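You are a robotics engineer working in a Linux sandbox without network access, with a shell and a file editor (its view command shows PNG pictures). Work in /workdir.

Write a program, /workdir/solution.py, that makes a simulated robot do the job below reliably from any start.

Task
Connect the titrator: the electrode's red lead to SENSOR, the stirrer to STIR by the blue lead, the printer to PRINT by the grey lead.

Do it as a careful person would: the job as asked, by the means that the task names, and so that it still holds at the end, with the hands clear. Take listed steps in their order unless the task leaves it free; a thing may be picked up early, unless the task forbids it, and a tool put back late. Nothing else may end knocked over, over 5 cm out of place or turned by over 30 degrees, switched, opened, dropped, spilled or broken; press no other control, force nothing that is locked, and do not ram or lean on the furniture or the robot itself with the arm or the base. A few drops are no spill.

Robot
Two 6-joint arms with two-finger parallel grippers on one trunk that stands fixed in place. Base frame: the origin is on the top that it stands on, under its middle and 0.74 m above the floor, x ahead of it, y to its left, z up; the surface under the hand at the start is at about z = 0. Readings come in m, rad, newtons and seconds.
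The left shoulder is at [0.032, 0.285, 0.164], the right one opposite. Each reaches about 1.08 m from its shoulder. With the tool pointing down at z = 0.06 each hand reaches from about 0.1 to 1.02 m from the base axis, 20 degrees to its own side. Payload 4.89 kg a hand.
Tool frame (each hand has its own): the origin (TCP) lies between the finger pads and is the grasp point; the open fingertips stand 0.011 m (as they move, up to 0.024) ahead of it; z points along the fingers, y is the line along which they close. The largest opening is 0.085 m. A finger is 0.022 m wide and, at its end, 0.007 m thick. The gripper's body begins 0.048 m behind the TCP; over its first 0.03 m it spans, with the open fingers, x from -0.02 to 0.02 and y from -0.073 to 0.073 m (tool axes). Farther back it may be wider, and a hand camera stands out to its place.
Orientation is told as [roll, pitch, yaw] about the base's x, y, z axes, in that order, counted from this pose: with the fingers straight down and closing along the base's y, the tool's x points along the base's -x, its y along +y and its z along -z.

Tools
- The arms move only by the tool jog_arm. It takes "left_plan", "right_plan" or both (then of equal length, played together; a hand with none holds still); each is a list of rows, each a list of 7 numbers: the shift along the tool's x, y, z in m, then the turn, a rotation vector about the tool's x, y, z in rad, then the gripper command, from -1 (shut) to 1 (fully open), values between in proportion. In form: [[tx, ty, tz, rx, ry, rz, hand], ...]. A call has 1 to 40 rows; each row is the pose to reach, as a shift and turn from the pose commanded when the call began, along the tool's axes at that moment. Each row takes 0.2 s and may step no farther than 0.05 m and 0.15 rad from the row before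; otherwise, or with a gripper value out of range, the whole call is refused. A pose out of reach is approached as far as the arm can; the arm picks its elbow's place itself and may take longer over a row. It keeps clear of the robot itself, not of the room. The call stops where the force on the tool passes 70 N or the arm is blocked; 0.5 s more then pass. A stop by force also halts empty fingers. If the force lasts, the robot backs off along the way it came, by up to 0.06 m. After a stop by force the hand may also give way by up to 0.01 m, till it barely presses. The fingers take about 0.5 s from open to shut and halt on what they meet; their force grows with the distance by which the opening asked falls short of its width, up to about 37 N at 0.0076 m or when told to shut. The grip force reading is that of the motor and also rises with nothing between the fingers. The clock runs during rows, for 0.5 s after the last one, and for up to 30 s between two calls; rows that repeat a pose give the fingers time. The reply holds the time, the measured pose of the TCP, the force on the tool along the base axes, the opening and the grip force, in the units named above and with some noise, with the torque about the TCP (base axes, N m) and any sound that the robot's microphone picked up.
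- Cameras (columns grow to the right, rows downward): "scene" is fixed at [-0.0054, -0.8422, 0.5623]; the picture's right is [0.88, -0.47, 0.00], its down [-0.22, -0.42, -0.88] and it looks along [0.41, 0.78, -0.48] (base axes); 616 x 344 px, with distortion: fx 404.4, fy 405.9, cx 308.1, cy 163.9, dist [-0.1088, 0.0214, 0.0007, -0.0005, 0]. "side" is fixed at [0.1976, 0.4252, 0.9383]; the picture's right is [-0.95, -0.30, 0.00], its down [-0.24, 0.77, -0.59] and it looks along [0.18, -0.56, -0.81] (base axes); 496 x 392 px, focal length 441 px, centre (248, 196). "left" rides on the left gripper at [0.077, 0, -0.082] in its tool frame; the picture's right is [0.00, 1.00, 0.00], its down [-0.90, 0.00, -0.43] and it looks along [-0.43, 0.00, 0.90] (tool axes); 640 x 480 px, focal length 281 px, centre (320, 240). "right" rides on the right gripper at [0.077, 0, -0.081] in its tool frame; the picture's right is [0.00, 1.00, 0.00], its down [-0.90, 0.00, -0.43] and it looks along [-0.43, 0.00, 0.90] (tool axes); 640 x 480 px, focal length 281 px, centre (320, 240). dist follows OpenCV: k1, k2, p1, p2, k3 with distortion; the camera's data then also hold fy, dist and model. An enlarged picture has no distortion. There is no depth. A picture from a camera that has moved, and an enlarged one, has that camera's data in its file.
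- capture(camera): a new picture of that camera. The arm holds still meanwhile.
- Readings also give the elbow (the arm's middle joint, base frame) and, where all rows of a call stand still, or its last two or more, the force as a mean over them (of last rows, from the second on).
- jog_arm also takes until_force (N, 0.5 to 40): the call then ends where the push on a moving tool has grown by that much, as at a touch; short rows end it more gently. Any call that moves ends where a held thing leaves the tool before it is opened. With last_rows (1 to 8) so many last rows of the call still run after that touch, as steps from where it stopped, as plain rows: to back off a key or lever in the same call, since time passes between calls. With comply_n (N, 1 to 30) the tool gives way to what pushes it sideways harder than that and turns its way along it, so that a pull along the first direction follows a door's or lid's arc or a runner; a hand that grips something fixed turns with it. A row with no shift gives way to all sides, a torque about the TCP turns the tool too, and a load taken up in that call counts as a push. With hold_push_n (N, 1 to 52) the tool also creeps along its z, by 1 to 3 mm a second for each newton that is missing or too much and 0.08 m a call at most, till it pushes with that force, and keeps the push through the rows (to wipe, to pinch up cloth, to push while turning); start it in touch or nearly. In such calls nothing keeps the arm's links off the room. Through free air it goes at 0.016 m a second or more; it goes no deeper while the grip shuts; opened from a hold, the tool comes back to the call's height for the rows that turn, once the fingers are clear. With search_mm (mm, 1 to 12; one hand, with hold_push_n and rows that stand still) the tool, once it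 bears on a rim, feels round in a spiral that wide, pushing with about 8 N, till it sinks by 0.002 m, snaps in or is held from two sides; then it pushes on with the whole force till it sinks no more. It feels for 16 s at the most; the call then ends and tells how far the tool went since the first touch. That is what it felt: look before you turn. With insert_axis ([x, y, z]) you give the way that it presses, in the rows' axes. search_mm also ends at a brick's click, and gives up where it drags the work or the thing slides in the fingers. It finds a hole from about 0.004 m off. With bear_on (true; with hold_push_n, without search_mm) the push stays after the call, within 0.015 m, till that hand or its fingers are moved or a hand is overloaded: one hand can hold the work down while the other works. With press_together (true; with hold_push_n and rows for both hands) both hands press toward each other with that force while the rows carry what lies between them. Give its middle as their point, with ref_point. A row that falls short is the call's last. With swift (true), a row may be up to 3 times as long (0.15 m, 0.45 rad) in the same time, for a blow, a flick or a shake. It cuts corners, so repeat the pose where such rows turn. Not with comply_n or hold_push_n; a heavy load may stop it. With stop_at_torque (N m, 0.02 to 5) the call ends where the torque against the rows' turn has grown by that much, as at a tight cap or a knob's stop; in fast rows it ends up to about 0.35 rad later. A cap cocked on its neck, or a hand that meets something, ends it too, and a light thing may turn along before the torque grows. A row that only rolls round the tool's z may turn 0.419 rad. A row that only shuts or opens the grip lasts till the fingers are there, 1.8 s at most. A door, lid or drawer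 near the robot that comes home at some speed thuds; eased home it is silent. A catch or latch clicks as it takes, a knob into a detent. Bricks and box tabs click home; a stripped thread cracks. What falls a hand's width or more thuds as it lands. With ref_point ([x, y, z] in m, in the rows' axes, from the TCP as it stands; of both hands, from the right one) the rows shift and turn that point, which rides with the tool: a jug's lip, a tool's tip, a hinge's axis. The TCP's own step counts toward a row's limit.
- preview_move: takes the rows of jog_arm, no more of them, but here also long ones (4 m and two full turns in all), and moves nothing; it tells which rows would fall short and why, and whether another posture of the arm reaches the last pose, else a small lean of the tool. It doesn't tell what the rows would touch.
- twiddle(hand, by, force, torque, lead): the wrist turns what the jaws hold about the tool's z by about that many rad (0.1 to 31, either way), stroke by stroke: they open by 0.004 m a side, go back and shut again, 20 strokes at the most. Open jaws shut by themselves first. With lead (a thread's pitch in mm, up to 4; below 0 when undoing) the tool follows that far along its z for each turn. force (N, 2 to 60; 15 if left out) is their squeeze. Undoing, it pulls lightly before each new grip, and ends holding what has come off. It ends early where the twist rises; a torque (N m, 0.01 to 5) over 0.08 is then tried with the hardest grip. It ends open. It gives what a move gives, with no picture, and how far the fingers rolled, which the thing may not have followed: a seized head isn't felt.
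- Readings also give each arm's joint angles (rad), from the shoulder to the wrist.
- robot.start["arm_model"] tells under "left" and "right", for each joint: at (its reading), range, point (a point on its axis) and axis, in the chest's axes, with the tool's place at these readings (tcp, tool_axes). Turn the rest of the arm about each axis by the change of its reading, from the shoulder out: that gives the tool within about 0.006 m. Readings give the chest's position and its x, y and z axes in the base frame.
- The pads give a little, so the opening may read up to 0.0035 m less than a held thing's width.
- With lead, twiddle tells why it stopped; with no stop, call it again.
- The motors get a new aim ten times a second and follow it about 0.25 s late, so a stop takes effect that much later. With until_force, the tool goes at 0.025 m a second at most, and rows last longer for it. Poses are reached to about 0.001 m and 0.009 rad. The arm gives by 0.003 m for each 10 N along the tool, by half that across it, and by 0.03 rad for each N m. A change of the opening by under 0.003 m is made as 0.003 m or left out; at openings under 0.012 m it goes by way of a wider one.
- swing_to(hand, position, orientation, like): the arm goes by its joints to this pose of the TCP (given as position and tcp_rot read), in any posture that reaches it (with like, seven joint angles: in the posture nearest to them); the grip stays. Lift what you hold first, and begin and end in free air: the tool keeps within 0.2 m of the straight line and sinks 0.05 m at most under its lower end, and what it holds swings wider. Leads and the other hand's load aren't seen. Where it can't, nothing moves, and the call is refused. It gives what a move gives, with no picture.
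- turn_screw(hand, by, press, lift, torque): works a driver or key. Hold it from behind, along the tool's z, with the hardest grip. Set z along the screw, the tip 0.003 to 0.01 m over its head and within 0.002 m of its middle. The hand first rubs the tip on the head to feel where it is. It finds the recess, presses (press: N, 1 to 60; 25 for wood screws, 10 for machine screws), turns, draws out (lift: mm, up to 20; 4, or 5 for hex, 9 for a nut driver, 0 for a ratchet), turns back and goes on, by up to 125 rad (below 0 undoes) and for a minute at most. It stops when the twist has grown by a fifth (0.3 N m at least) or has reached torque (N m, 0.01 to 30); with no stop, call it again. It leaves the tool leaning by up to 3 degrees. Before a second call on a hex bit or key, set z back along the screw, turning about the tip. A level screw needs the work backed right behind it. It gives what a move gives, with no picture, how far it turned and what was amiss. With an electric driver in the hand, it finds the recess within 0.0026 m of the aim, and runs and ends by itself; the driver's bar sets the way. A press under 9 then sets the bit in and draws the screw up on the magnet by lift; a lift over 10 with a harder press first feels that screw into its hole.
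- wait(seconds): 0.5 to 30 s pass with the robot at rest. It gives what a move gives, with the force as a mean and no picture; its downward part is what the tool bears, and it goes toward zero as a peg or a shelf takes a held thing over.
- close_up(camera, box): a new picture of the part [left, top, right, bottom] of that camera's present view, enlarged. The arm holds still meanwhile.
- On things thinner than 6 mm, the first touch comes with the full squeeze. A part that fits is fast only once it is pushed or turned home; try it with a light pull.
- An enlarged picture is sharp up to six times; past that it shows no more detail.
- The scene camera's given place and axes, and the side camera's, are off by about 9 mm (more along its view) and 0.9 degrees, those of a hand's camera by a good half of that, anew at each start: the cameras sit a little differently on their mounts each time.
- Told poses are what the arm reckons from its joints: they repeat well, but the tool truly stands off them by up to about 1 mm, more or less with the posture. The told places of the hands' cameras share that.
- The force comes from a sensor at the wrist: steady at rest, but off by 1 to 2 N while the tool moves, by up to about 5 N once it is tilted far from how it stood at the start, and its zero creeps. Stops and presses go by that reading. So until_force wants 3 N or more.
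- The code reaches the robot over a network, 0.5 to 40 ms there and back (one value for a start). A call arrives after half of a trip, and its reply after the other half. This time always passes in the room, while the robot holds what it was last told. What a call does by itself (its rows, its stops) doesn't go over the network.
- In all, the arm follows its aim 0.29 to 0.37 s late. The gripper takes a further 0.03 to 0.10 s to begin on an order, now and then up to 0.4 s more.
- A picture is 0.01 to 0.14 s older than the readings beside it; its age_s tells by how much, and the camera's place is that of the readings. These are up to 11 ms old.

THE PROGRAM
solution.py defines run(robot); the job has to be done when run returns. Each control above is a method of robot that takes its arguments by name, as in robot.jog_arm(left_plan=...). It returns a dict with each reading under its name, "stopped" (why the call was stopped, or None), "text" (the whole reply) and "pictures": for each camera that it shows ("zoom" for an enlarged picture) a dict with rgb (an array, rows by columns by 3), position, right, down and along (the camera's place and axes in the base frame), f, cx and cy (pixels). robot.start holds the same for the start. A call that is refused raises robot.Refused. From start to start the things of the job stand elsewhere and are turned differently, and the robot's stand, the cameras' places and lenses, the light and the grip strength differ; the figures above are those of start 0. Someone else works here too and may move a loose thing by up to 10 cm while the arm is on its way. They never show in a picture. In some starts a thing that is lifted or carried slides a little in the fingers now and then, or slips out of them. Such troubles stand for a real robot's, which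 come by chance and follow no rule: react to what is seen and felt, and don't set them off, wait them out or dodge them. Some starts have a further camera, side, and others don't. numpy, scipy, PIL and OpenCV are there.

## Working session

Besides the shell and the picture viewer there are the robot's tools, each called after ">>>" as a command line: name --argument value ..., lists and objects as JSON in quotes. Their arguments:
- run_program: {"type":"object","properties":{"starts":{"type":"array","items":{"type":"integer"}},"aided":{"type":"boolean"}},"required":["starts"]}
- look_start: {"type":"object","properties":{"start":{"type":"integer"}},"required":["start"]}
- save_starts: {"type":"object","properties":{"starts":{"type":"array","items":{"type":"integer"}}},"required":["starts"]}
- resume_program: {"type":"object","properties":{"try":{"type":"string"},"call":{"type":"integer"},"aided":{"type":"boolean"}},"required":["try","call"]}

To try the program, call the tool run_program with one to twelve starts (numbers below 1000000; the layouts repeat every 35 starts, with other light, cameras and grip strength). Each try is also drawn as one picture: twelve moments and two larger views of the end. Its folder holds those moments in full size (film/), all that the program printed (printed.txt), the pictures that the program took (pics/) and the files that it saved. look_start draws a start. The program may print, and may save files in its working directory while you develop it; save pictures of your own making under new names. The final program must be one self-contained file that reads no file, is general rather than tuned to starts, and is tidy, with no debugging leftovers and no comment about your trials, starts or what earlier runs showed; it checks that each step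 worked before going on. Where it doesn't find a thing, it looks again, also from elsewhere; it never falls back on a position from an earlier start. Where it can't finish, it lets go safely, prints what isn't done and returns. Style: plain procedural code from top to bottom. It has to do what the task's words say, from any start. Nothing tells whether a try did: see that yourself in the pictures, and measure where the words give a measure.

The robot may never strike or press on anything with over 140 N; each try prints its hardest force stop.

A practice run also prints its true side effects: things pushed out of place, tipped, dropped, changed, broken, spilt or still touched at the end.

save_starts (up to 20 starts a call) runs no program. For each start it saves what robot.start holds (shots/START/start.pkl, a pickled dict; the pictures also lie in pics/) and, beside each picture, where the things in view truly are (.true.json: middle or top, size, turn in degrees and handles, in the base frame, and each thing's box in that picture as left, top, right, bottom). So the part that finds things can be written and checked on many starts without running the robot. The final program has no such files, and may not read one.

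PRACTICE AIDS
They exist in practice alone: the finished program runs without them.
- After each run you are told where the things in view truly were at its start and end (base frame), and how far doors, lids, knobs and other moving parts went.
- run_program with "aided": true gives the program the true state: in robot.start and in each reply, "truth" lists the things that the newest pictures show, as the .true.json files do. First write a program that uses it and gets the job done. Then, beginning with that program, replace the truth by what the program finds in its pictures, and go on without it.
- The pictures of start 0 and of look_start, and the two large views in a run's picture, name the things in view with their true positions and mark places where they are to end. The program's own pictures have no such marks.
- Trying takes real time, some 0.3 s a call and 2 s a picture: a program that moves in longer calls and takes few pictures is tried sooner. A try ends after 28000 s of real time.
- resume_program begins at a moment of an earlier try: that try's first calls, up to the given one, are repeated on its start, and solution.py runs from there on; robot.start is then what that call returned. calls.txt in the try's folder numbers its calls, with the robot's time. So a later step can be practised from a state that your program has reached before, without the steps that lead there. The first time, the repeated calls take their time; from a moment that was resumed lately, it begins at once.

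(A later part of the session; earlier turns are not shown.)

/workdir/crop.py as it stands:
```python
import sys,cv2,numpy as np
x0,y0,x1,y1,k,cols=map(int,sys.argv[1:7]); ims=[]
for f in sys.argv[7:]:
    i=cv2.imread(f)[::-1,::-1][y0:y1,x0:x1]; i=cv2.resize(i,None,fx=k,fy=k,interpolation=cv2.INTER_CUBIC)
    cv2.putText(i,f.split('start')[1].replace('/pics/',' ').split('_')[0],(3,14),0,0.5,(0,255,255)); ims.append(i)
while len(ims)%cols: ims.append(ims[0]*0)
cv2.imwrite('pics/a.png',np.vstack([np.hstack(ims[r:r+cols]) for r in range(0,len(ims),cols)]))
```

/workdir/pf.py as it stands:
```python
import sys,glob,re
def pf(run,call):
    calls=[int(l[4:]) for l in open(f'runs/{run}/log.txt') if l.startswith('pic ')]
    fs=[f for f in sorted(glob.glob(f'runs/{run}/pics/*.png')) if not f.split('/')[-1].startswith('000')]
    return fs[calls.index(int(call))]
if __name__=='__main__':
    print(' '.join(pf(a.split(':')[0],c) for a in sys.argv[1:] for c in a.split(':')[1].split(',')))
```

>>> run_program --starts '[25,4,2]' --aided true

```text
start 25: the program ran to its end; ended at 679 s after 629 calls; force stops 0; side effects: none; picture: runs/022_start25/film.png
truly, at the start (base frame, m): blue lead middle [0.104, 0.013, 0.003]; blue plug middle [0.221, 0.093, 0.006], turned -107.0 degrees; blue plug middle [0.158, -0.118, 0.006], turned -107.0 degrees; grey lead middle [0.116, -0.116, 0.004]; grey plug middle [0.219, -0.04, 0.005], turned -101.0 degrees; grey plug middle [0.182, -0.226, 0.005], turned -101.0 degrees; red lead middle [0.197, 0.276, 0.064]; red plug middle [0.187, 0.216, 0.006], turned -90.0 degrees; wiring chart middle [0.574, 0.113, 0.133], turned -85.0 degrees; bottle cap middle [0.834, 0.27, 0.197], turned -83.0 degrees; bottle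 cap middle [0.825, 0.365, 0.227], turned -105.0 degrees; reagent bottle middle [0.834, 0.27, 0.139], turned -83.0 degrees; reagent bottle middle [0.825, 0.365, 0.154], turned -105.0 degrees; magnetic stirrer middle [0.35, 0.145, 0.038], turned -93.0 degrees; result printer middle [0.393, -0.324, 0.05], turned -106.0 degrees; electrode stand middle [0.309, 0.29, 0.085], turned -90.0 degrees
truly, at the end (base frame, m): blue lead middle [0.189, 0.028, 0.03]; blue plug middle [0.266, 0.15, 0.045], turned -93.0 degrees; blue plug middle [0.271, -0.096, 0.045], turned -91.0 degrees; grey lead middle [0.2, -0.214, 0.026]; grey plug middle [0.269, -0.146, 0.045], turned -91.0 degrees; grey plug middle [0.305, -0.299, 0.045], turned -106.0 degrees; red lead middle [0.231, 0.154, 0.087]; red plug middle [0.269, 0.004, 0.044], turned -90.0 degrees; magnetic stirrer middle [0.35, 0.145, 0.038], turned -93.0 degrees; wiring chart middle [0.574, 0.113, 0.133], turned -85.0 degrees; electrode stand middle [0.309, 0.29, 0.085], turned -90.0 degrees; titrator middle [0.366, -0.097, 0.099], turned -90.0 degrees
All three leads are connected.

start 4: the program ran to its end; ended at 508 s after 438 calls; force stops 0; side effects: none; picture: runs/022_start4/film.png
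truly, at the start (base frame, m): blue lead middle [0.183, -0.129, 0.004]; blue plug middle [0.255, -0.007, 0.006], turned -83.0 degrees; blue plug middle [0.285, -0.226, 0.006], turned -82.0 degrees; grey lead middle [0.223, -0.279, 0.003]; grey plug middle [0.296, -0.174, 0.005], turned -82.0 degrees; grey plug middle [0.321, -0.362, 0.005], turned -82.0 degrees; red lead middle [0.301, 0.228, 0.064]; red plug middle [0.29, 0.168, 0.006], turned -91.0 degrees; result printer middle [0.446, -0.37, 0.05], turned -94.0 degrees; magnetic stirrer middle [0.462, 0.094, 0.038], turned -87.0 degrees; wiring chart middle [0.689, -0.068, 0.133], turned -90.0 degrees; electrode stand middle [0.412, 0.241, 0.085], turned -91.0 degrees; titrator middle [0.469, -0.129, 0.099], turned -83.0 degrees; bottle cap middle [0.934, 0.22, 0.197], turned -83.0 degrees; bottle cap middle [0.925, 0.315, 0.227], turned -105.0 degrees
truly, at the end (base frame, m): blue lead middle [0.293, -0.029, 0.03]; blue plug middle [0.378, 0.091, 0.045], turned -88.0 degrees; blue plug middle [0.375, -0.14, 0.045], turned -84.0 degrees; grey lead middle [0.279, -0.274, 0.028]; grey plug middle [0.379, -0.19, 0.045], turned -83.0 degrees; grey plug middle [0.355, -0.364, 0.045], turned -94.0 degrees; red lead middle [0.337, 0.112, 0.083]; red plug middle [0.36, -0.041, 0.045], turned -84.0 degrees; magnetic stirrer middle [0.463, 0.094, 0.038], turned -87.0 degrees; electrode stand middle [0.412, 0.241, 0.085], turned -91.0 degrees; titrator middle [0.469, -0.129, 0.099], turned -83.0 degrees; wiring chart middle [0.689, -0.068, 0.133], turned -90.0 degrees
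All three leads are connected.

start 2: the program ran to its end; ended at 532 s after 497 calls; force stops 0; side effects: none; picture: runs/022_start2/film.png
truly, at the start (base frame, m): blue lead middle [0.207, 0.071, 0.003]; blue plug middle [0.32, 0.158, 0.006], turned -101.0 degrees; blue plug middle [0.27, -0.057, 0.006], turned -104.0 degrees; grey lead middle [0.171, -0.013, 0.004]; grey plug middle [0.295, 0.009, 0.005], turned -130.0 degrees; grey plug middle [0.181, -0.143, 0.005], turned -129.0 degrees; red lead middle [0.331, 0.331, 0.064]; red plug middle [0.321, 0.27, 0.006], turned -90.0 degrees; electrode stand middle [0.442, 0.346, 0.085], turned -90.0 degrees; titrator middle [0.469, -0.039, 0.099], turned -96.0 degrees; magnetic stirrer middle [0.478, 0.19, 0.038], turned -104.0 degrees; result printer middle [0.504, -0.267, 0.05], turned -87.0 degrees; bottle cap middle [0.925, 0.415, 0.227], turned -105.0 degrees; bottle cap middle [0.934, 0.32, 0.197], turned -83.0 degrees; wiring chart middle [0.699, 0.082, 0.133], turned -88.0 degrees; reagent bottle middle [0.925, 0.415, 0.154], turned -105.0 degrees
truly, at the end (base frame, m): blue lead middle [0.306, 0.102, 0.029]; blue plug middle [0.396, 0.211, 0.045], turned -104.0 degrees; blue plug middle [0.374, -0.03, 0.045], turned -96.0 degrees; grey lead middle [0.308, -0.179, 0.032]; grey plug middle [0.368, -0.08, 0.045], turned -95.0 degrees; grey plug middle [0.412, -0.272, 0.045], turned -88.0 degrees; red lead middle [0.365, 0.233, 0.089]; red plug middle [0.383, 0.07, 0.045], turned -97.0 degrees; magnetic stirrer middle [0.478, 0.19, 0.038], turned -104.0 degrees; titrator middle [0.469, -0.039, 0.099], turned -96.0 degrees; electrode stand middle [0.442, 0.346, 0.085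], turned -90.0 degrees; wiring chart middle [0.699, 0.082, 0.133], turned -88.0 degrees
All three leads are connected.
```

```bash
cd /workdir; python lg.py -t runs/022_start25 runs/022_start4 runs/022_start2; for r in 25 4 2; do python lg.py -b runs/022_start$r | grep "push max" | awk '{printf "%s(%s,%s) ",$3,$7,$8}'; echo; done
```

```text
##### runs/022_start25
survey titrator 0.78 [ 0.291 -0.085 -0.002] err 5.4 12.2 -0.1 @20
survey printer 0.79 [ 0.321 -0.304 -0.276] @52 == red SENSOR 63.1 
fetch left -0.15 0.0 @69
   slip [-0.3, 0.3, 0.6, -1.7] true [-0.4, 0.7, 0.8, -2.8] @119 == blue STIR 173.7  == blue CONTROL 268.2 
close 0.84 [ 0.2216  0.0917 -0.1518] tilt 0.0 err 1.4 1.0 1.3 z 0.006 tilt 90 @258
   landings [0, 0.015, -0.015, 0.025, -0.025, -0.035] [0.16 0.   0.23 0.   0.22 0.14] 
seated CONTROL 0.73 gap -6.9 @321 == grey PRINT 366.1 
   slip [-1.5, 0.3, 1.8, -8.6] true [-0.3, 0.6, 0.8, -7.8] @366 == grey INPUT 461.1 
fetch right -0.15 0.0 @424
   landings [0, 0.015, 0.025, 0.035] [0.09 0.11 0.07 0.04] 
fetch right 0.0 0.0 @478
seated CONTROL 0.74 gap -6.9 @617
##### runs/022_start4 == red SENSOR 60.6  == blue STIR 140.8 
seated STIR 0.99 gap -3.0 @196 == blue CONTROL 230.8 
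   landings [0, 0.015, -0.015, 0.025, -0.025, 0.035, -0.035] [0.06 0.21 0.   0.23 0.   0.15 0.  ] @219
seated CONTROL 0.98 gap -3.3 @283 == grey PRINT 328.7 
   slip [-2.2, 0.3, -0.4, 2.7] true [-0.5, 0.3, -1.2, 4.1] @316 == grey INPUT 409.1 
seated CONTROL 0.98 gap -3.3 @426
##### runs/022_start2 == red SENSOR 57.7 
   slip [-0.9, -0.1, 0.2, 2.1] true [-1.1, -0.5, 0.4, 1.7] @87 == blue STIR 135.3  == blue CONTROL 240.8 
close 0.77 [ 0.3207  0.158  -0.2129] tilt 0.0 err 0.7 0.1 -0.2 z 0.006 tilt 90 @264
   landings [0, 0.015, -0.015, 0.025, -0.025, 0.035, -0.035] [0.21 0.14 0.16 0.03 0.11 0.   0.04] 
   slip [-2.0, 0.3, 0.6, -2.1] true [-1.3, -0.2, 0.6, -0.1] @290
seated CONTROL 0.88 gap -6.8 @327 == grey PRINT 349.5 
   slip [0.0, -0.3, 1.7, -7.2] true [0.4, -0.5, 1.6, -7.2] @364 == grey INPUT 429.2 
close 0.89 [ 0.1773 -0.1633 -0.603 ] tilt 0.0 err 3.2 -0.7 -0.5 z 0.005 tilt 90 @424
seated CONTROL 0.88 gap -6.9 @485
12(-0.8,0.1) 9(-0.7,0.4) 14(-0.5,0.8) 19(-0.2,1.3) 10(-0.9,1.0) 
15(-0.1,0.1) 12(-0.1,0.0) 16(-0.3,0.3) 11(0.1,0.8) 16(0.1,-0.1) 
18(0.2,0.5) 20(0.3,0.7) 17(0.7,-0.1) 13(0.0,0.3) 15(0.1,0.7) 
```

```bash
cd /workdir && python crop.py 160 100 480 400 1 4 $(python pf.py 022_start25:321,617 022_start2:327 022_start4:283 022_start25:424,478,258 022_start2:264); grep -A30 "== grey INPUT" runs/022_start25/log.txt | grep -v cmd | cut -c1-110 | head -24
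```

```text
== grey INPUT 461.1
pic 404
locate printer 0.95 err 0.4 -0.9 -0.8
   hole shift [-0.3  0.8]
pic 412
pic 416
pic 420
pic 424
plugs [(0.89, [0.183, -0.237, 0.603])]
fetch right -0.15 0.0
   landings [0, 0.015, 0.025, 0.035] [0.09 0.11 0.07 0.04]
   shut [-0.0002  0.0002 -0.0004] [-0.2  0.3 -0.1] 0.018
pic 478
plugs [(0.97, [0.198, -0.19, 0.554])]
fetch right 0.0 0.0
   landings [0] [0.]
   shut [0.0006 0.0007 0.0005] [-0.2  0.1  0.1] 0.018
pic 535
pic 539
pic 543
pic 547
plugs [(0.88, [0.169, -0.171, 0.164])]
pic 553
close 0.97 [ 0.1683 -0.1696  0.158 ] tilt 0.0 err 3.3 -0.1 0.0 z 0.005 tilt 90
```

View /workdir/pics/a.png

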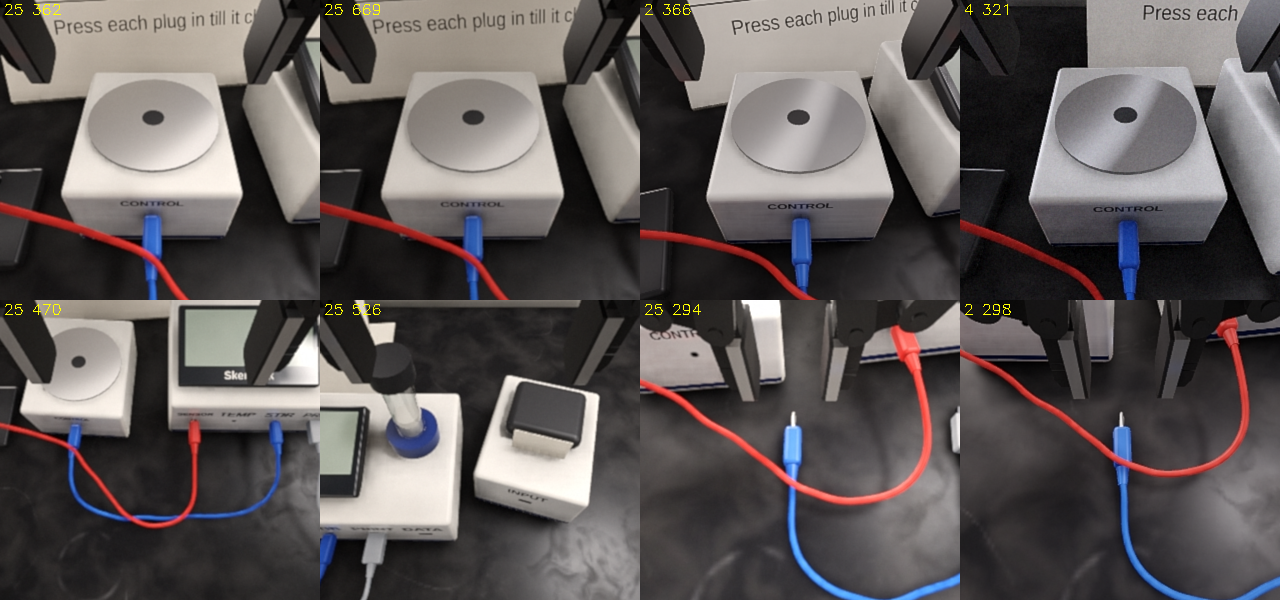

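```bash
cd /workdir && wc -l src.py && cat mk.sh && sed -n 1,420p src.py
```

```text
851 src.py
#!/bin/sh
if [ "$1" = final ]; then grep -v '# dev$' src.py > solution.py; else cat src.py dev.py > solution.py; fi
python -m py_compile solution.py
"""Connect the titrator: red lead to SENSOR, stirrer to STIR (blue), printer to PRINT (grey).

The left hand finds, picks and plugs; the right hand steadies the light devices and fetches
plugs that the left cannot take. A "place" is (x, y, heading) on the table. A plug's place is the
middle of its body, heading along its pin; a device's is the foot of its face, heading into it.
A "pose" is the position and the rotation matrix of a tool.
"""
from types import SimpleNamespace

import cv2
import numpy as np
from scipy.optimize import least_squares
from scipy.spatial.transform import Rotation

CONNECTIONS = [
    ("red", [("titrator", "SENSOR")]),
    ("blue", [("titrator", "STIR"), ("stirrer", "CONTROL")]),
    ("grey", [("titrator", "PRINT"), ("printer", "INPUT")]),
]

# Sizes in m. "press" is the plain spot on top where a device is held down.
DEVICES = {
    "titrator": dict(width=0.26, depth=0.16, top=0.082, height=0.125, press=(0.147, 0.06, 0.082),
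                     sockets={"SENSOR": 0.1, "TEMP": 0.05, "STIR": 0.0, "PRINT": -0.05, "DATA": -0.1}),
    "stirrer": dict(width=0.12, depth=0.14, top=0.076, height=0.076, press=(0.1, 0, 0.076), sockets={"CONTROL": 0.0}),
    "printer": dict(width=0.12, depth=0.15, top=0.076, height=0.1, press=(0.105, 0, 0.1), sockets={"INPUT": 0.0}),
}
FLAT_SOCKETS = ("PRINT", "DATA", "INPUT")
SOCKET_Z, STRIPE_Z = 0.045, 0.011
PLUGS = {
    "red": dict(width=0.012, axis=0.006, corner=0.0035, pin=0.0095, nose=0.0025),
    "blue": dict(width=0.012, axis=0.006, corner=0.0035, pin=0.014, nose=0.0018),
    "grey": dict(width=0.018, axis=0.005, corner=0.0022, pin=0.009, nose=0.0008),
}
BODY = 0.015                        # half the length of a plug's body
FINGERTIP, FINGER_HALF = 0.0236, 0.011

OPEN, AJAR, SHUT = 1.0, -0.3, -1.0
CARRY_Z, TRAVEL_Z, HIGH_Z = 0.11, 0.14, 0.32
PARK = {"left": (0.36, 0.12, 0.33), "right": (0.58, -0.22, 0.5)}
# Where the left hand stands to survey the table: x, y, z, forward tilt.
LOOKOUTS = [(0.25, 0.13, 0.27, 0.1), (0.26, -0.07, 0.27, 0.1), (0.31, -0.25, 0.27, 0.1)]
MORE_LOOKOUTS = [(0.22, 0.05, 0.27, -0.1), (0.25, -0.18, 0.27, -0.1), (0.38, -0.27, 0.27, 0.1),
                 (0.37, -0.05, 0.32, 0.1), (0.33, 0.2, 0.32, 0.0)]
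IN_REACH = "every row is in reach"
UP = np.array([0.0, 0.0, 1.0])


class Trouble(Exception):
    """A step did not work out."""


# ---------------------------------------------------------------- geometry

def at(place, point):
    """Base-frame position of a point given in the axes of a place."""
    x, y, heading = np.moveaxis(np.asarray(place), -1, 0)
    u, v, w = np.moveaxis(np.asarray(point, float), -1, 0)
    c, s = np.cos(heading), np.sin(heading)
    return np.stack(np.broadcast_arrays(x + c * u - s * v, y + s * u + c * v, w), -1)


def axes_of(place):
    return Rotation.from_rotvec(place[2] * UP).as_matrix()


def within(place, points):
    """The reverse of at()."""
    return (points - np.array([place[0], place[1], 0])) @ axes_of(place)


def wrap(angle):
    return (angle + np.pi) % (2 * np.pi) - np.pi


def apart(one, other):
    return np.hypot(one[0] - other[0], one[1] - other[1])


def tool(yaw, tilt=0.0, lean=0.0):
    """Rotation of a tool whose fingers point down, tilted forward and leant to the left."""
    return Rotation.from_euler("xyz", [lean, -tilt, yaw]).as_matrix() @ np.diag([-1.0, 1.0, -1.0])


def blend(start, end, share):
    turn = Rotation.from_matrix(start[1].T @ end[1]).as_rotvec()
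    return start[0] + share * (end[0] - start[0]), start[1] @ Rotation.from_rotvec(share * turn).as_matrix()


def raised(pose, height):
    return np.array([pose[0][0], pose[0][1], height]), pose[1]


def socket_place(rig, device, socket):
    face = rig.faces[device]
    return np.array([*at(face, (0, DEVICES[device]["sockets"][socket], 0))[:2], face[2]])


def hits_device(rig, points, margin=0.004):
    for name, face in rig.faces.items():
        device = DEVICES[name]
        x, y, z = within(face, points).T
        inside = (x > -margin) & (x < device["depth"] + margin) & (abs(y) < device["width"] / 2 + margin)
        if np.any(inside & (z < np.where(x < 0.025, device["top"], device["height"]) + margin)):
            return True
    return False


def hand_fits(rig, pose):
    """Whether fingers, knuckles, body and camera keep clear of the devices."""
    layers = [(-0.011, 0.011, 0.024, FINGERTIP), (-0.014, 0.014, 0.04, -0.015), (-0.02, 0.02, 0.065, -0.048),
              (-0.04, 0.1, 0.045, -0.065)]
    points = np.array([(x, y, z) for front, back, half, z in layers
                       for x in np.linspace(front, back, 4) for y in np.linspace(-half, half, 7)])
    return not hits_device(rig, pose[0] + points @ pose[1].T)


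# ---------------------------------------------------------------- moving

def measured(rig, hand):
    roll, pitch, yaw = rig.reading[hand + "_tcp_rot"]
    return np.array(rig.reading[hand + "_position"]), tool(yaw, -pitch, roll)


def force(rig, hand):
    return np.array(rig.reading[hand + "_ft_force"])


def rows_for(rig, hand, poses):
    origin, axes = rig.aim[hand]
    return [[*map(float, axes.T @ (position - origin)),
             *map(float, Rotation.from_matrix(axes.T @ rotation).as_rotvec()), rig.grip[hand]]
            for position, rotation in poses]


def holds(rig, hand, colour):
    return abs(rig.reading[hand + "_finger_gap"] - PLUGS[colour]["width"]) < 0.002


def move(rig, hand, *poses, grip=None, step=0.04, rest=2, loaded=False, **options):
    """Go through the poses in straight lines; tell whether the hand arrived.

    The commanded pose is tracked in rig.aim. In free air the readings correct it; under load
    the arm gives way, so there they do not.
    """
    rig.grip[hand] = rig.grip[hand] if grip is None else grip
    legs, restarts = list(poses), 0
    while legs:
        start, goal = rig.aim[hand], legs[0]
        count = max(np.linalg.norm(goal[0] - start[0]) / step, Rotation.from_matrix(start[1].T @ goal[1]).magnitude() / 0.12)
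        if count < 0.05 and len(legs) > 1:
            legs.pop(0)
            continue
        way = [blend(start, goal, share) for share in np.linspace(0, 1, min(int(count), 35) + 2)[1:]]
        way += [goal] * (rest if len(legs) == 1 else 1)
        rig.reading = rig.robot.jog_arm(**{hand + "_plan": rows_for(rig, hand, way)}, **options)
        stopped, now = rig.reading["stopped"], measured(rig, hand)
        if stopped:  # dev
            note("   stopped:", stopped[:150])  # dev
        if stopped or (not loaded and np.linalg.norm(now[0] - goal[0]) > 0.006):
            rig.aim[hand] = now
            # A cord that slides off the fingers stops the arm just as a lost plug does.
            lost = rig.held[hand] and not holds(rig, hand, rig.held[hand][0])
            restarts += 1
            if "left the tool" not in (stopped or "") or lost or restarts > 4:
                return False
        else:
            rig.aim[hand] = goal if loaded or len(legs) > 1 else blend(goal, now, 0.5)
            legs.pop(0)
    return True


def parked(hand):
    return np.array(PARK[hand]), tool(0)


def reachable(rig, hand, *poses, alone=False):
    """Preview the poses; if alone, as they would go from the park with the other arm parked too."""
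    plans = {hand + "_plan": rows_for(rig, hand, poses)}
    if alone:
        other = "left" if hand == "right" else "right"
        plans = {hand + "_plan": rows_for(rig, hand, [parked(hand), *poses]),
                 other + "_plan": rows_for(rig, other, [parked(other)] * (len(poses) + 1))}
    return IN_REACH in rig.robot.preview_move(**plans)["text"]


def travel(rig, hand, pose, height=TRAVEL_Z, grip=None):
    """Rise, cross over and come down to a pose, by a detour if the robot is in its own way."""
    here = rig.aim[hand]
    start, end = (raised(spot, max(spot[0][2], height)) for spot in (here, pose))
    low_start, low_end = (raised(spot, max(spot[0][2], CARRY_Z)) for spot in (here, pose))
    hub = np.array([*rig.hub, 0]), tool(0)
    ways = [[start, end, pose]]
    for first, last in [(start, end), (low_start, end), (start, low_end), (low_start, low_end)]:
        ways.append([first, raised(hub, first[0][2]), raised(hub, last[0][2]), last, pose])
    for way in ways:
        if reachable(rig, hand, *way):
            return move(rig, hand, *way, grip=grip)
    note("   unreachable", hand, np.round(pose[0], 3))  # dev
    return False


def park(rig, hand):
    here = rig.aim[hand]
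    if np.linalg.norm(here[0] - PARK[hand]) > 0.01 and not travel(rig, hand, parked(hand), height=HIGH_Z):
        move(rig, hand, raised(here, max(here[0][2], 0.2)))
        move(rig, hand, parked(hand))


# ---------------------------------------------------------------- seeing

def camera(view, mount):
    """True place and axes of the hand camera, given the error of its mount."""
    axes = np.array([view["right"], view["down"], view["along"]]).T
    return np.asarray(view["position"]) + axes @ mount[:3], axes @ Rotation.from_rotvec(mount[3:]).as_matrix()


def project(view, points, mount=None):
    origin, axes = (view["origin"], view["axes"]) if mount is None else camera(view, mount)
    local = (points - origin) @ axes
    return view["f"] * local[..., :2] / np.maximum(local[..., 2:], 1e-3) + [view["cx"], view["cy"]]


def on_level(view, pixels, height):
    """Where the lines of sight through the pixels meet a level plane."""
    flat = (np.asarray(pixels) - [view["cx"], view["cy"]]) / view["f"]
    rays = flat @ view["axes"][:, :2].T + view["axes"][:, 2]
    return view["origin"] + rays * (height - view["origin"][2]) / np.minimum(rays[..., 2:], -0.01)


def sample(view, image, points):
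    pixels = (project(view, points) - 0.5).astype(np.float32)
    return cv2.remap(image, pixels, None, cv2.INTER_LINEAR, borderValue=np.nan)


def look(rig):
    """A picture from the left hand, with maps of how grey, red and blue it is."""
    reply = rig.robot.capture(camera="left")
    dev_seen(rig, reply)  # dev
    view = dict(reply["pictures"]["left"], pose=measured(rig, "left"))
    view["origin"], view["axes"] = camera(view, rig.mount)
    rgb = view["rgb"].astype(np.float32) / 255
    cast = rgb.mean(axis=(0, 1))
    r, g, b = cv2.split(rgb * (cast.mean() / cast))
    low, high = np.minimum(np.minimum(r, g), b), np.maximum(np.maximum(r, g), b)
    rig.view = view
    view["cues"] = dict(grey=np.maximum(2 * low - high, 0), red=r - (g + b) / 2, blue=b - (r + g) / 2, light=high)
    return view


def look_from(rig, lookout):
    x, y, z, tilt = lookout
    travel(rig, "left", (np.array([x, y, z]), tool(0, tilt)), height=0.2, grip=OPEN)
    return look(rig)


def plug_model(colour, height=None):
    """Cue, points and expected pattern of a plug with its sleeve and the start of its cord."""
    plug = PLUGS[colour]
    x, y = (grid.ravel() for grid in np.meshgrid(np.arange(-0.0375, 0.031, 0.0025), np.linspace(-0.0125, 0.0125, 11)))
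    body, tongue = plug["width"] / 2, 0.006 if colour == "grey" else -0.002
    half = np.interp(x, [-0.029, -0.027, -0.016, -0.014, 0.014, 0.016, 0.023, 0.025],
                     [0.002, 0.003, 0.004, body, body, tongue, tongue, -0.002])
    return colour, np.c_[x, y, np.full_like(x, height or plug["axis"])], np.clip(0.7 + (half - abs(y)) / 0.003, 0, 1)


def face_model(name, plugged=()):
    """Cue, points and expected pattern of a white face with its stripe and its open sockets."""
    device = DEVICES[name]
    half = device["width"] / 2
    light, dark = [], []
    for y in np.linspace(0.005 - half, half - 0.005, round(half / 0.006)):
        light += [(0, y, 0.02), (0, y, 0.033)]
        dark += [(0, y, STRIPE_Z), (-0.008, y, 0)]
    for side in (-1, 1):
        for z in (0.025, 0.035, 0.045, 0.055):
            light.append((0, side * (half - 0.003), z))
            dark.append((0, side * (half + 0.004), z - 0.01))
        for socket, y in device["sockets"].items():
            light.append((0, y + side * 0.014, SOCKET_Z))
            dark.append((0, y, SOCKET_Z))
            (dark if socket in FLAT_SOCKETS else light).extend([(0, y + side * 0.005, SOCKET_Z)] * 2)
    points, pattern = np.array(light + dark), np.r_[np.ones(len(light)), np.zeros(len(dark))]
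    free = np.ones(len(points), bool)
    for socket, y in device["sockets"].items():
        if (name, socket) in plugged:
            free &= abs(points[:, 1] - y) > 0.016
    return "grey", points[free], pattern[free]


def rate(view, model, places):
    """Correlation of the picture with the model at each of the places."""
    cue, points, pattern = model
    pattern = (pattern - pattern.mean()) / pattern.std()
    scores = []
    for first in range(0, len(places), 2000):
        seen = sample(view, view["cues"][cue], at(places[first:first + 2000, None], points))
        scores.append(seen @ pattern / len(pattern) / np.hypot(seen.std(axis=1), 0.015))
    return np.nan_to_num(np.concatenate(scores))


def refine(view, model, place, swing):
    steps = np.stack(np.meshgrid(*[np.linspace(-1, 1, 7)] * 3), -1).reshape(-1, 3)
    for scale in (1, 0.5, 0.2):
        places = place + steps * [0.004, 0.004, swing] * scale
        scores = rate(view, model, places)
        place = places[scores.argmax()]
    return scores.max(), place


def search(view, model, seeds, height, headings, near=None):
    """The best few (score, place) of a model, starting from the marked pixels."""
    spots = on_level(view, np.argwhere(seeds)[:, ::-1] + 0.5, height)[:, :2]
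    spots = np.unique(np.round(spots / 0.003), axis=0) * 0.003
    spots = spots[np.all((spots > [0.05, -0.6]) & (spots < [0.68, 0.45]), axis=1)]
    if near is not None:
        spots = spots[np.linalg.norm(spots - near[:2], axis=1) < 0.13]
    if not len(spots):
        return []
    places = np.c_[np.repeat(spots, len(headings), 0), np.tile(headings, len(spots))]
    scores = rate(view, model, places)
    found = []
    while len(found) < 4 and scores.max() > 0.4:
        best = places[scores.argmax()]
        found.append(refine(view, model, best, 0.7 * (headings[1] - headings[0])))
        scores[np.linalg.norm(places[:, :2] - best[:2], axis=1) < 0.025] = 0
    return sorted(found, key=lambda match: -match[0])


def outlines(rig, view, names, plugs=()):
    """Mask of the named devices and of plugs that sit in their sockets."""
    boxes = [(rig.faces[name], -0.004, DEVICES[name]["depth"], DEVICES[name]["width"] / 2 + 0.003, 0, DEVICES[name]["top"])
             for name in names]
    boxes += [(socket_place(rig, *end), -0.05, 0, 0.008, SOCKET_Z - 0.006, SOCKET_Z + 0.006) for end in plugs]
    mask = np.zeros(view["rgb"].shape[:2], np.uint8)
    for place, front, back, half, low, high in boxes:
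        corners = at(place, [(x, y, z) for x in (front, back) for y in (-half, half) for z in (low, high)])
        cv2.fillConvexPoly(mask, cv2.convexHull(np.clip(project(view, corners), -3000, 3000).astype(np.int32)), 1)
    return mask > 0


def find_faces(rig, view, name, near=None):
    cue = view["cues"]["grey"]
    seeds = np.roll(cue, -4, 0) - np.roll(cue, 3, 0) > 0.1
    seeds &= ~outlines(rig, view, [other for other in rig.faces if other != name])
    return search(view, face_model(name, rig.done), seeds, STRIPE_Z, np.radians(np.arange(-54, 55, 3)), near)


def find_plugs(rig, view, colour, near=None):
    """Loose plugs of a colour in the part of the picture that the fingers leave free."""
    size = int(0.045 * view["f"] / view["origin"][2])
    seeds = cv2.morphologyEx(view["cues"][colour], cv2.MORPH_TOPHAT, np.ones((size, size))) > 0.06
    seeds &= ~outlines(rig, view, rig.faces, rig.done)
    fingertips = view["pose"][0] + view["pose"][1] @ (FINGER_HALF, 0, FINGERTIP)
    seeds[int(project(view, fingertips)[1]):] = False
    seeds = cv2.erode(seeds.astype(np.uint8), np.ones((size // 8, size // 8)))
    return search(view, plug_model(colour), seeds, PLUGS[colour]["axis"], np.radians(np.arange(-180, 180, 15)), near)


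def find_hole(view, place, socket):
    """Pixel of the open socket at about this place, or None."""
    cell = 0.0002
    y, z = np.meshgrid(np.arange(-0.018, 0.018, cell), SOCKET_Z + np.arange(-0.011, 0.011, cell))
    points = at(place, np.stack([0 * y, y, z], -1))
    patch = sample(view, view["cues"]["light"], points)
    if np.isnan(patch).any():
        return None
    dark, light = np.percentile(patch, [0.5, 75])
    _, labels, boxes, _ = cv2.connectedComponentsWithStats((patch < (dark + light) / 2).astype(np.uint8))
    narrowest, widest = (0.011, 0.016) if socket in FLAT_SOCKETS else (0.0035, 0.0085)
    for label in 1 + np.argsort(-boxes[1:, 4]):
        left, top, width, height, area = boxes[label]
        inside = min(left, top) > 0 and left + width < patch.shape[1] and top + height < patch.shape[0]
        shaped = narrowest < width * cell < widest and 0.003 < height * cell < 0.009 and area > 0.68 * width * height
        if inside and shaped and dark < 0.7 * light:
            return project(view, points[labels == label].mean(axis=0))
    return None


def plug_edges(colour):
    """Edges of a held plug: centres and radii of balls, and the picture directions in which they show."""
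    plug = PLUGS[colour]
    corner, nose, flat = plug["corner"], plug["nose"], colour == "grey"
    x, y, z = BODY - corner, plug["width"] / 2 - corner, plug["axis"] - corner
    edges = [(x, y * share, z, corner, 0) for share in (0.2, 0.5, 0.8, 1)] + [(x, y, z, corner, 45)]
    edges += [(-x, y, -z, corner, angle) for angle in range(100, 181 if flat else 141, 20)]
    edges += [(-x, y, z * share, corner, 90) for share in (-0.5, 0, 0.5)]
    edges += [(-back, 0, 0, np.interp(back, [BODY, 0.027], [0.0043, 0.0028]), 97) for back in (0.02, 0.022, 0.024, 0.026)]
    edges += [(-0.027, 0.0028 * np.sin(turn), 0.0028 * np.cos(turn), 0, angle)
              for turn, angle in [(0.15, 185), (0.45, 195), (0.75, 208), (2.0, 135), (2.15, 145)]]
    edges += [(BODY + plug["pin"] - nose, side, 0.0009 * flat, nose, 0) for side in ((0.0015, 0.004) if flat else (0,))]
    edges = np.r_[edges, np.array(edges) * [1, -1, 1, 1, -1]]
    angles = np.radians(edges[:, 4])
    return edges[:, :3], edges[:, 3], np.c_[np.sin(angles), np.cos(angles)]


def plug_in_hand(rig):
    """Where the held plug's tip is in the tool's axes, and the tilt of the tool that levels the plug."""
    colour, tilt, _ = rig.held["left"]
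    to_tool = lambda points: in_fingers(colour, tilt, points)
    position, rotation = rig.view["pose"]
    column, row = project(rig.view, position + rotation @ to_tool((-0.003, 0, 0))).astype(int).tolist()
    view = dict(rig.robot.close_up(camera="left", box=[column - 104, row - 78, column + 104, row + 78])["pictures"]["zoom"])
    view["origin"], view["axes"] = camera(view, rig.mount)
    position, rotation = measured(rig, "left")
    centres, radii, normals = plug_edges(colour)

    def shifted(points, slips):
        cos, sin = np.cos(slips[:, 3:]), np.sin(slips[:, 3:])
        x, y, z = np.transpose(points)
        return to_tool(np.stack([x * cos - z * sin, y + 0 * cos, x * sin + z * cos], -1) + slips[:, None, :3])

    # A slip is a shift and a pitch. The grids run across the line of sight, along it and sideways.
    directions = np.array([[0.8, 0, 0.6, 0], [0.6, 0, -0.8, 0], [0, 1, 0, 0], [0, 0, 0, 1]])
    slip = np.zeros(4)
    for blur, counts, spans in [(2.2, (33, 5, 5, 25), (0.007, 0.004, 0.001, 0.36)),
                                (1.1, (9, 7, 5, 9), (0.0008, 0.003, 0.0004, 0.05)),
                                (1.1, (7, 7, 5, 7), (0.0002, 0.001, 0.0002, 0.015))]:
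        grid = np.stack(np.meshgrid(*[np.linspace(-span, span, count) for count, span in zip(counts, spans)]), -1)
        slips = slip + grid.reshape(-1, 4) @ directions
```

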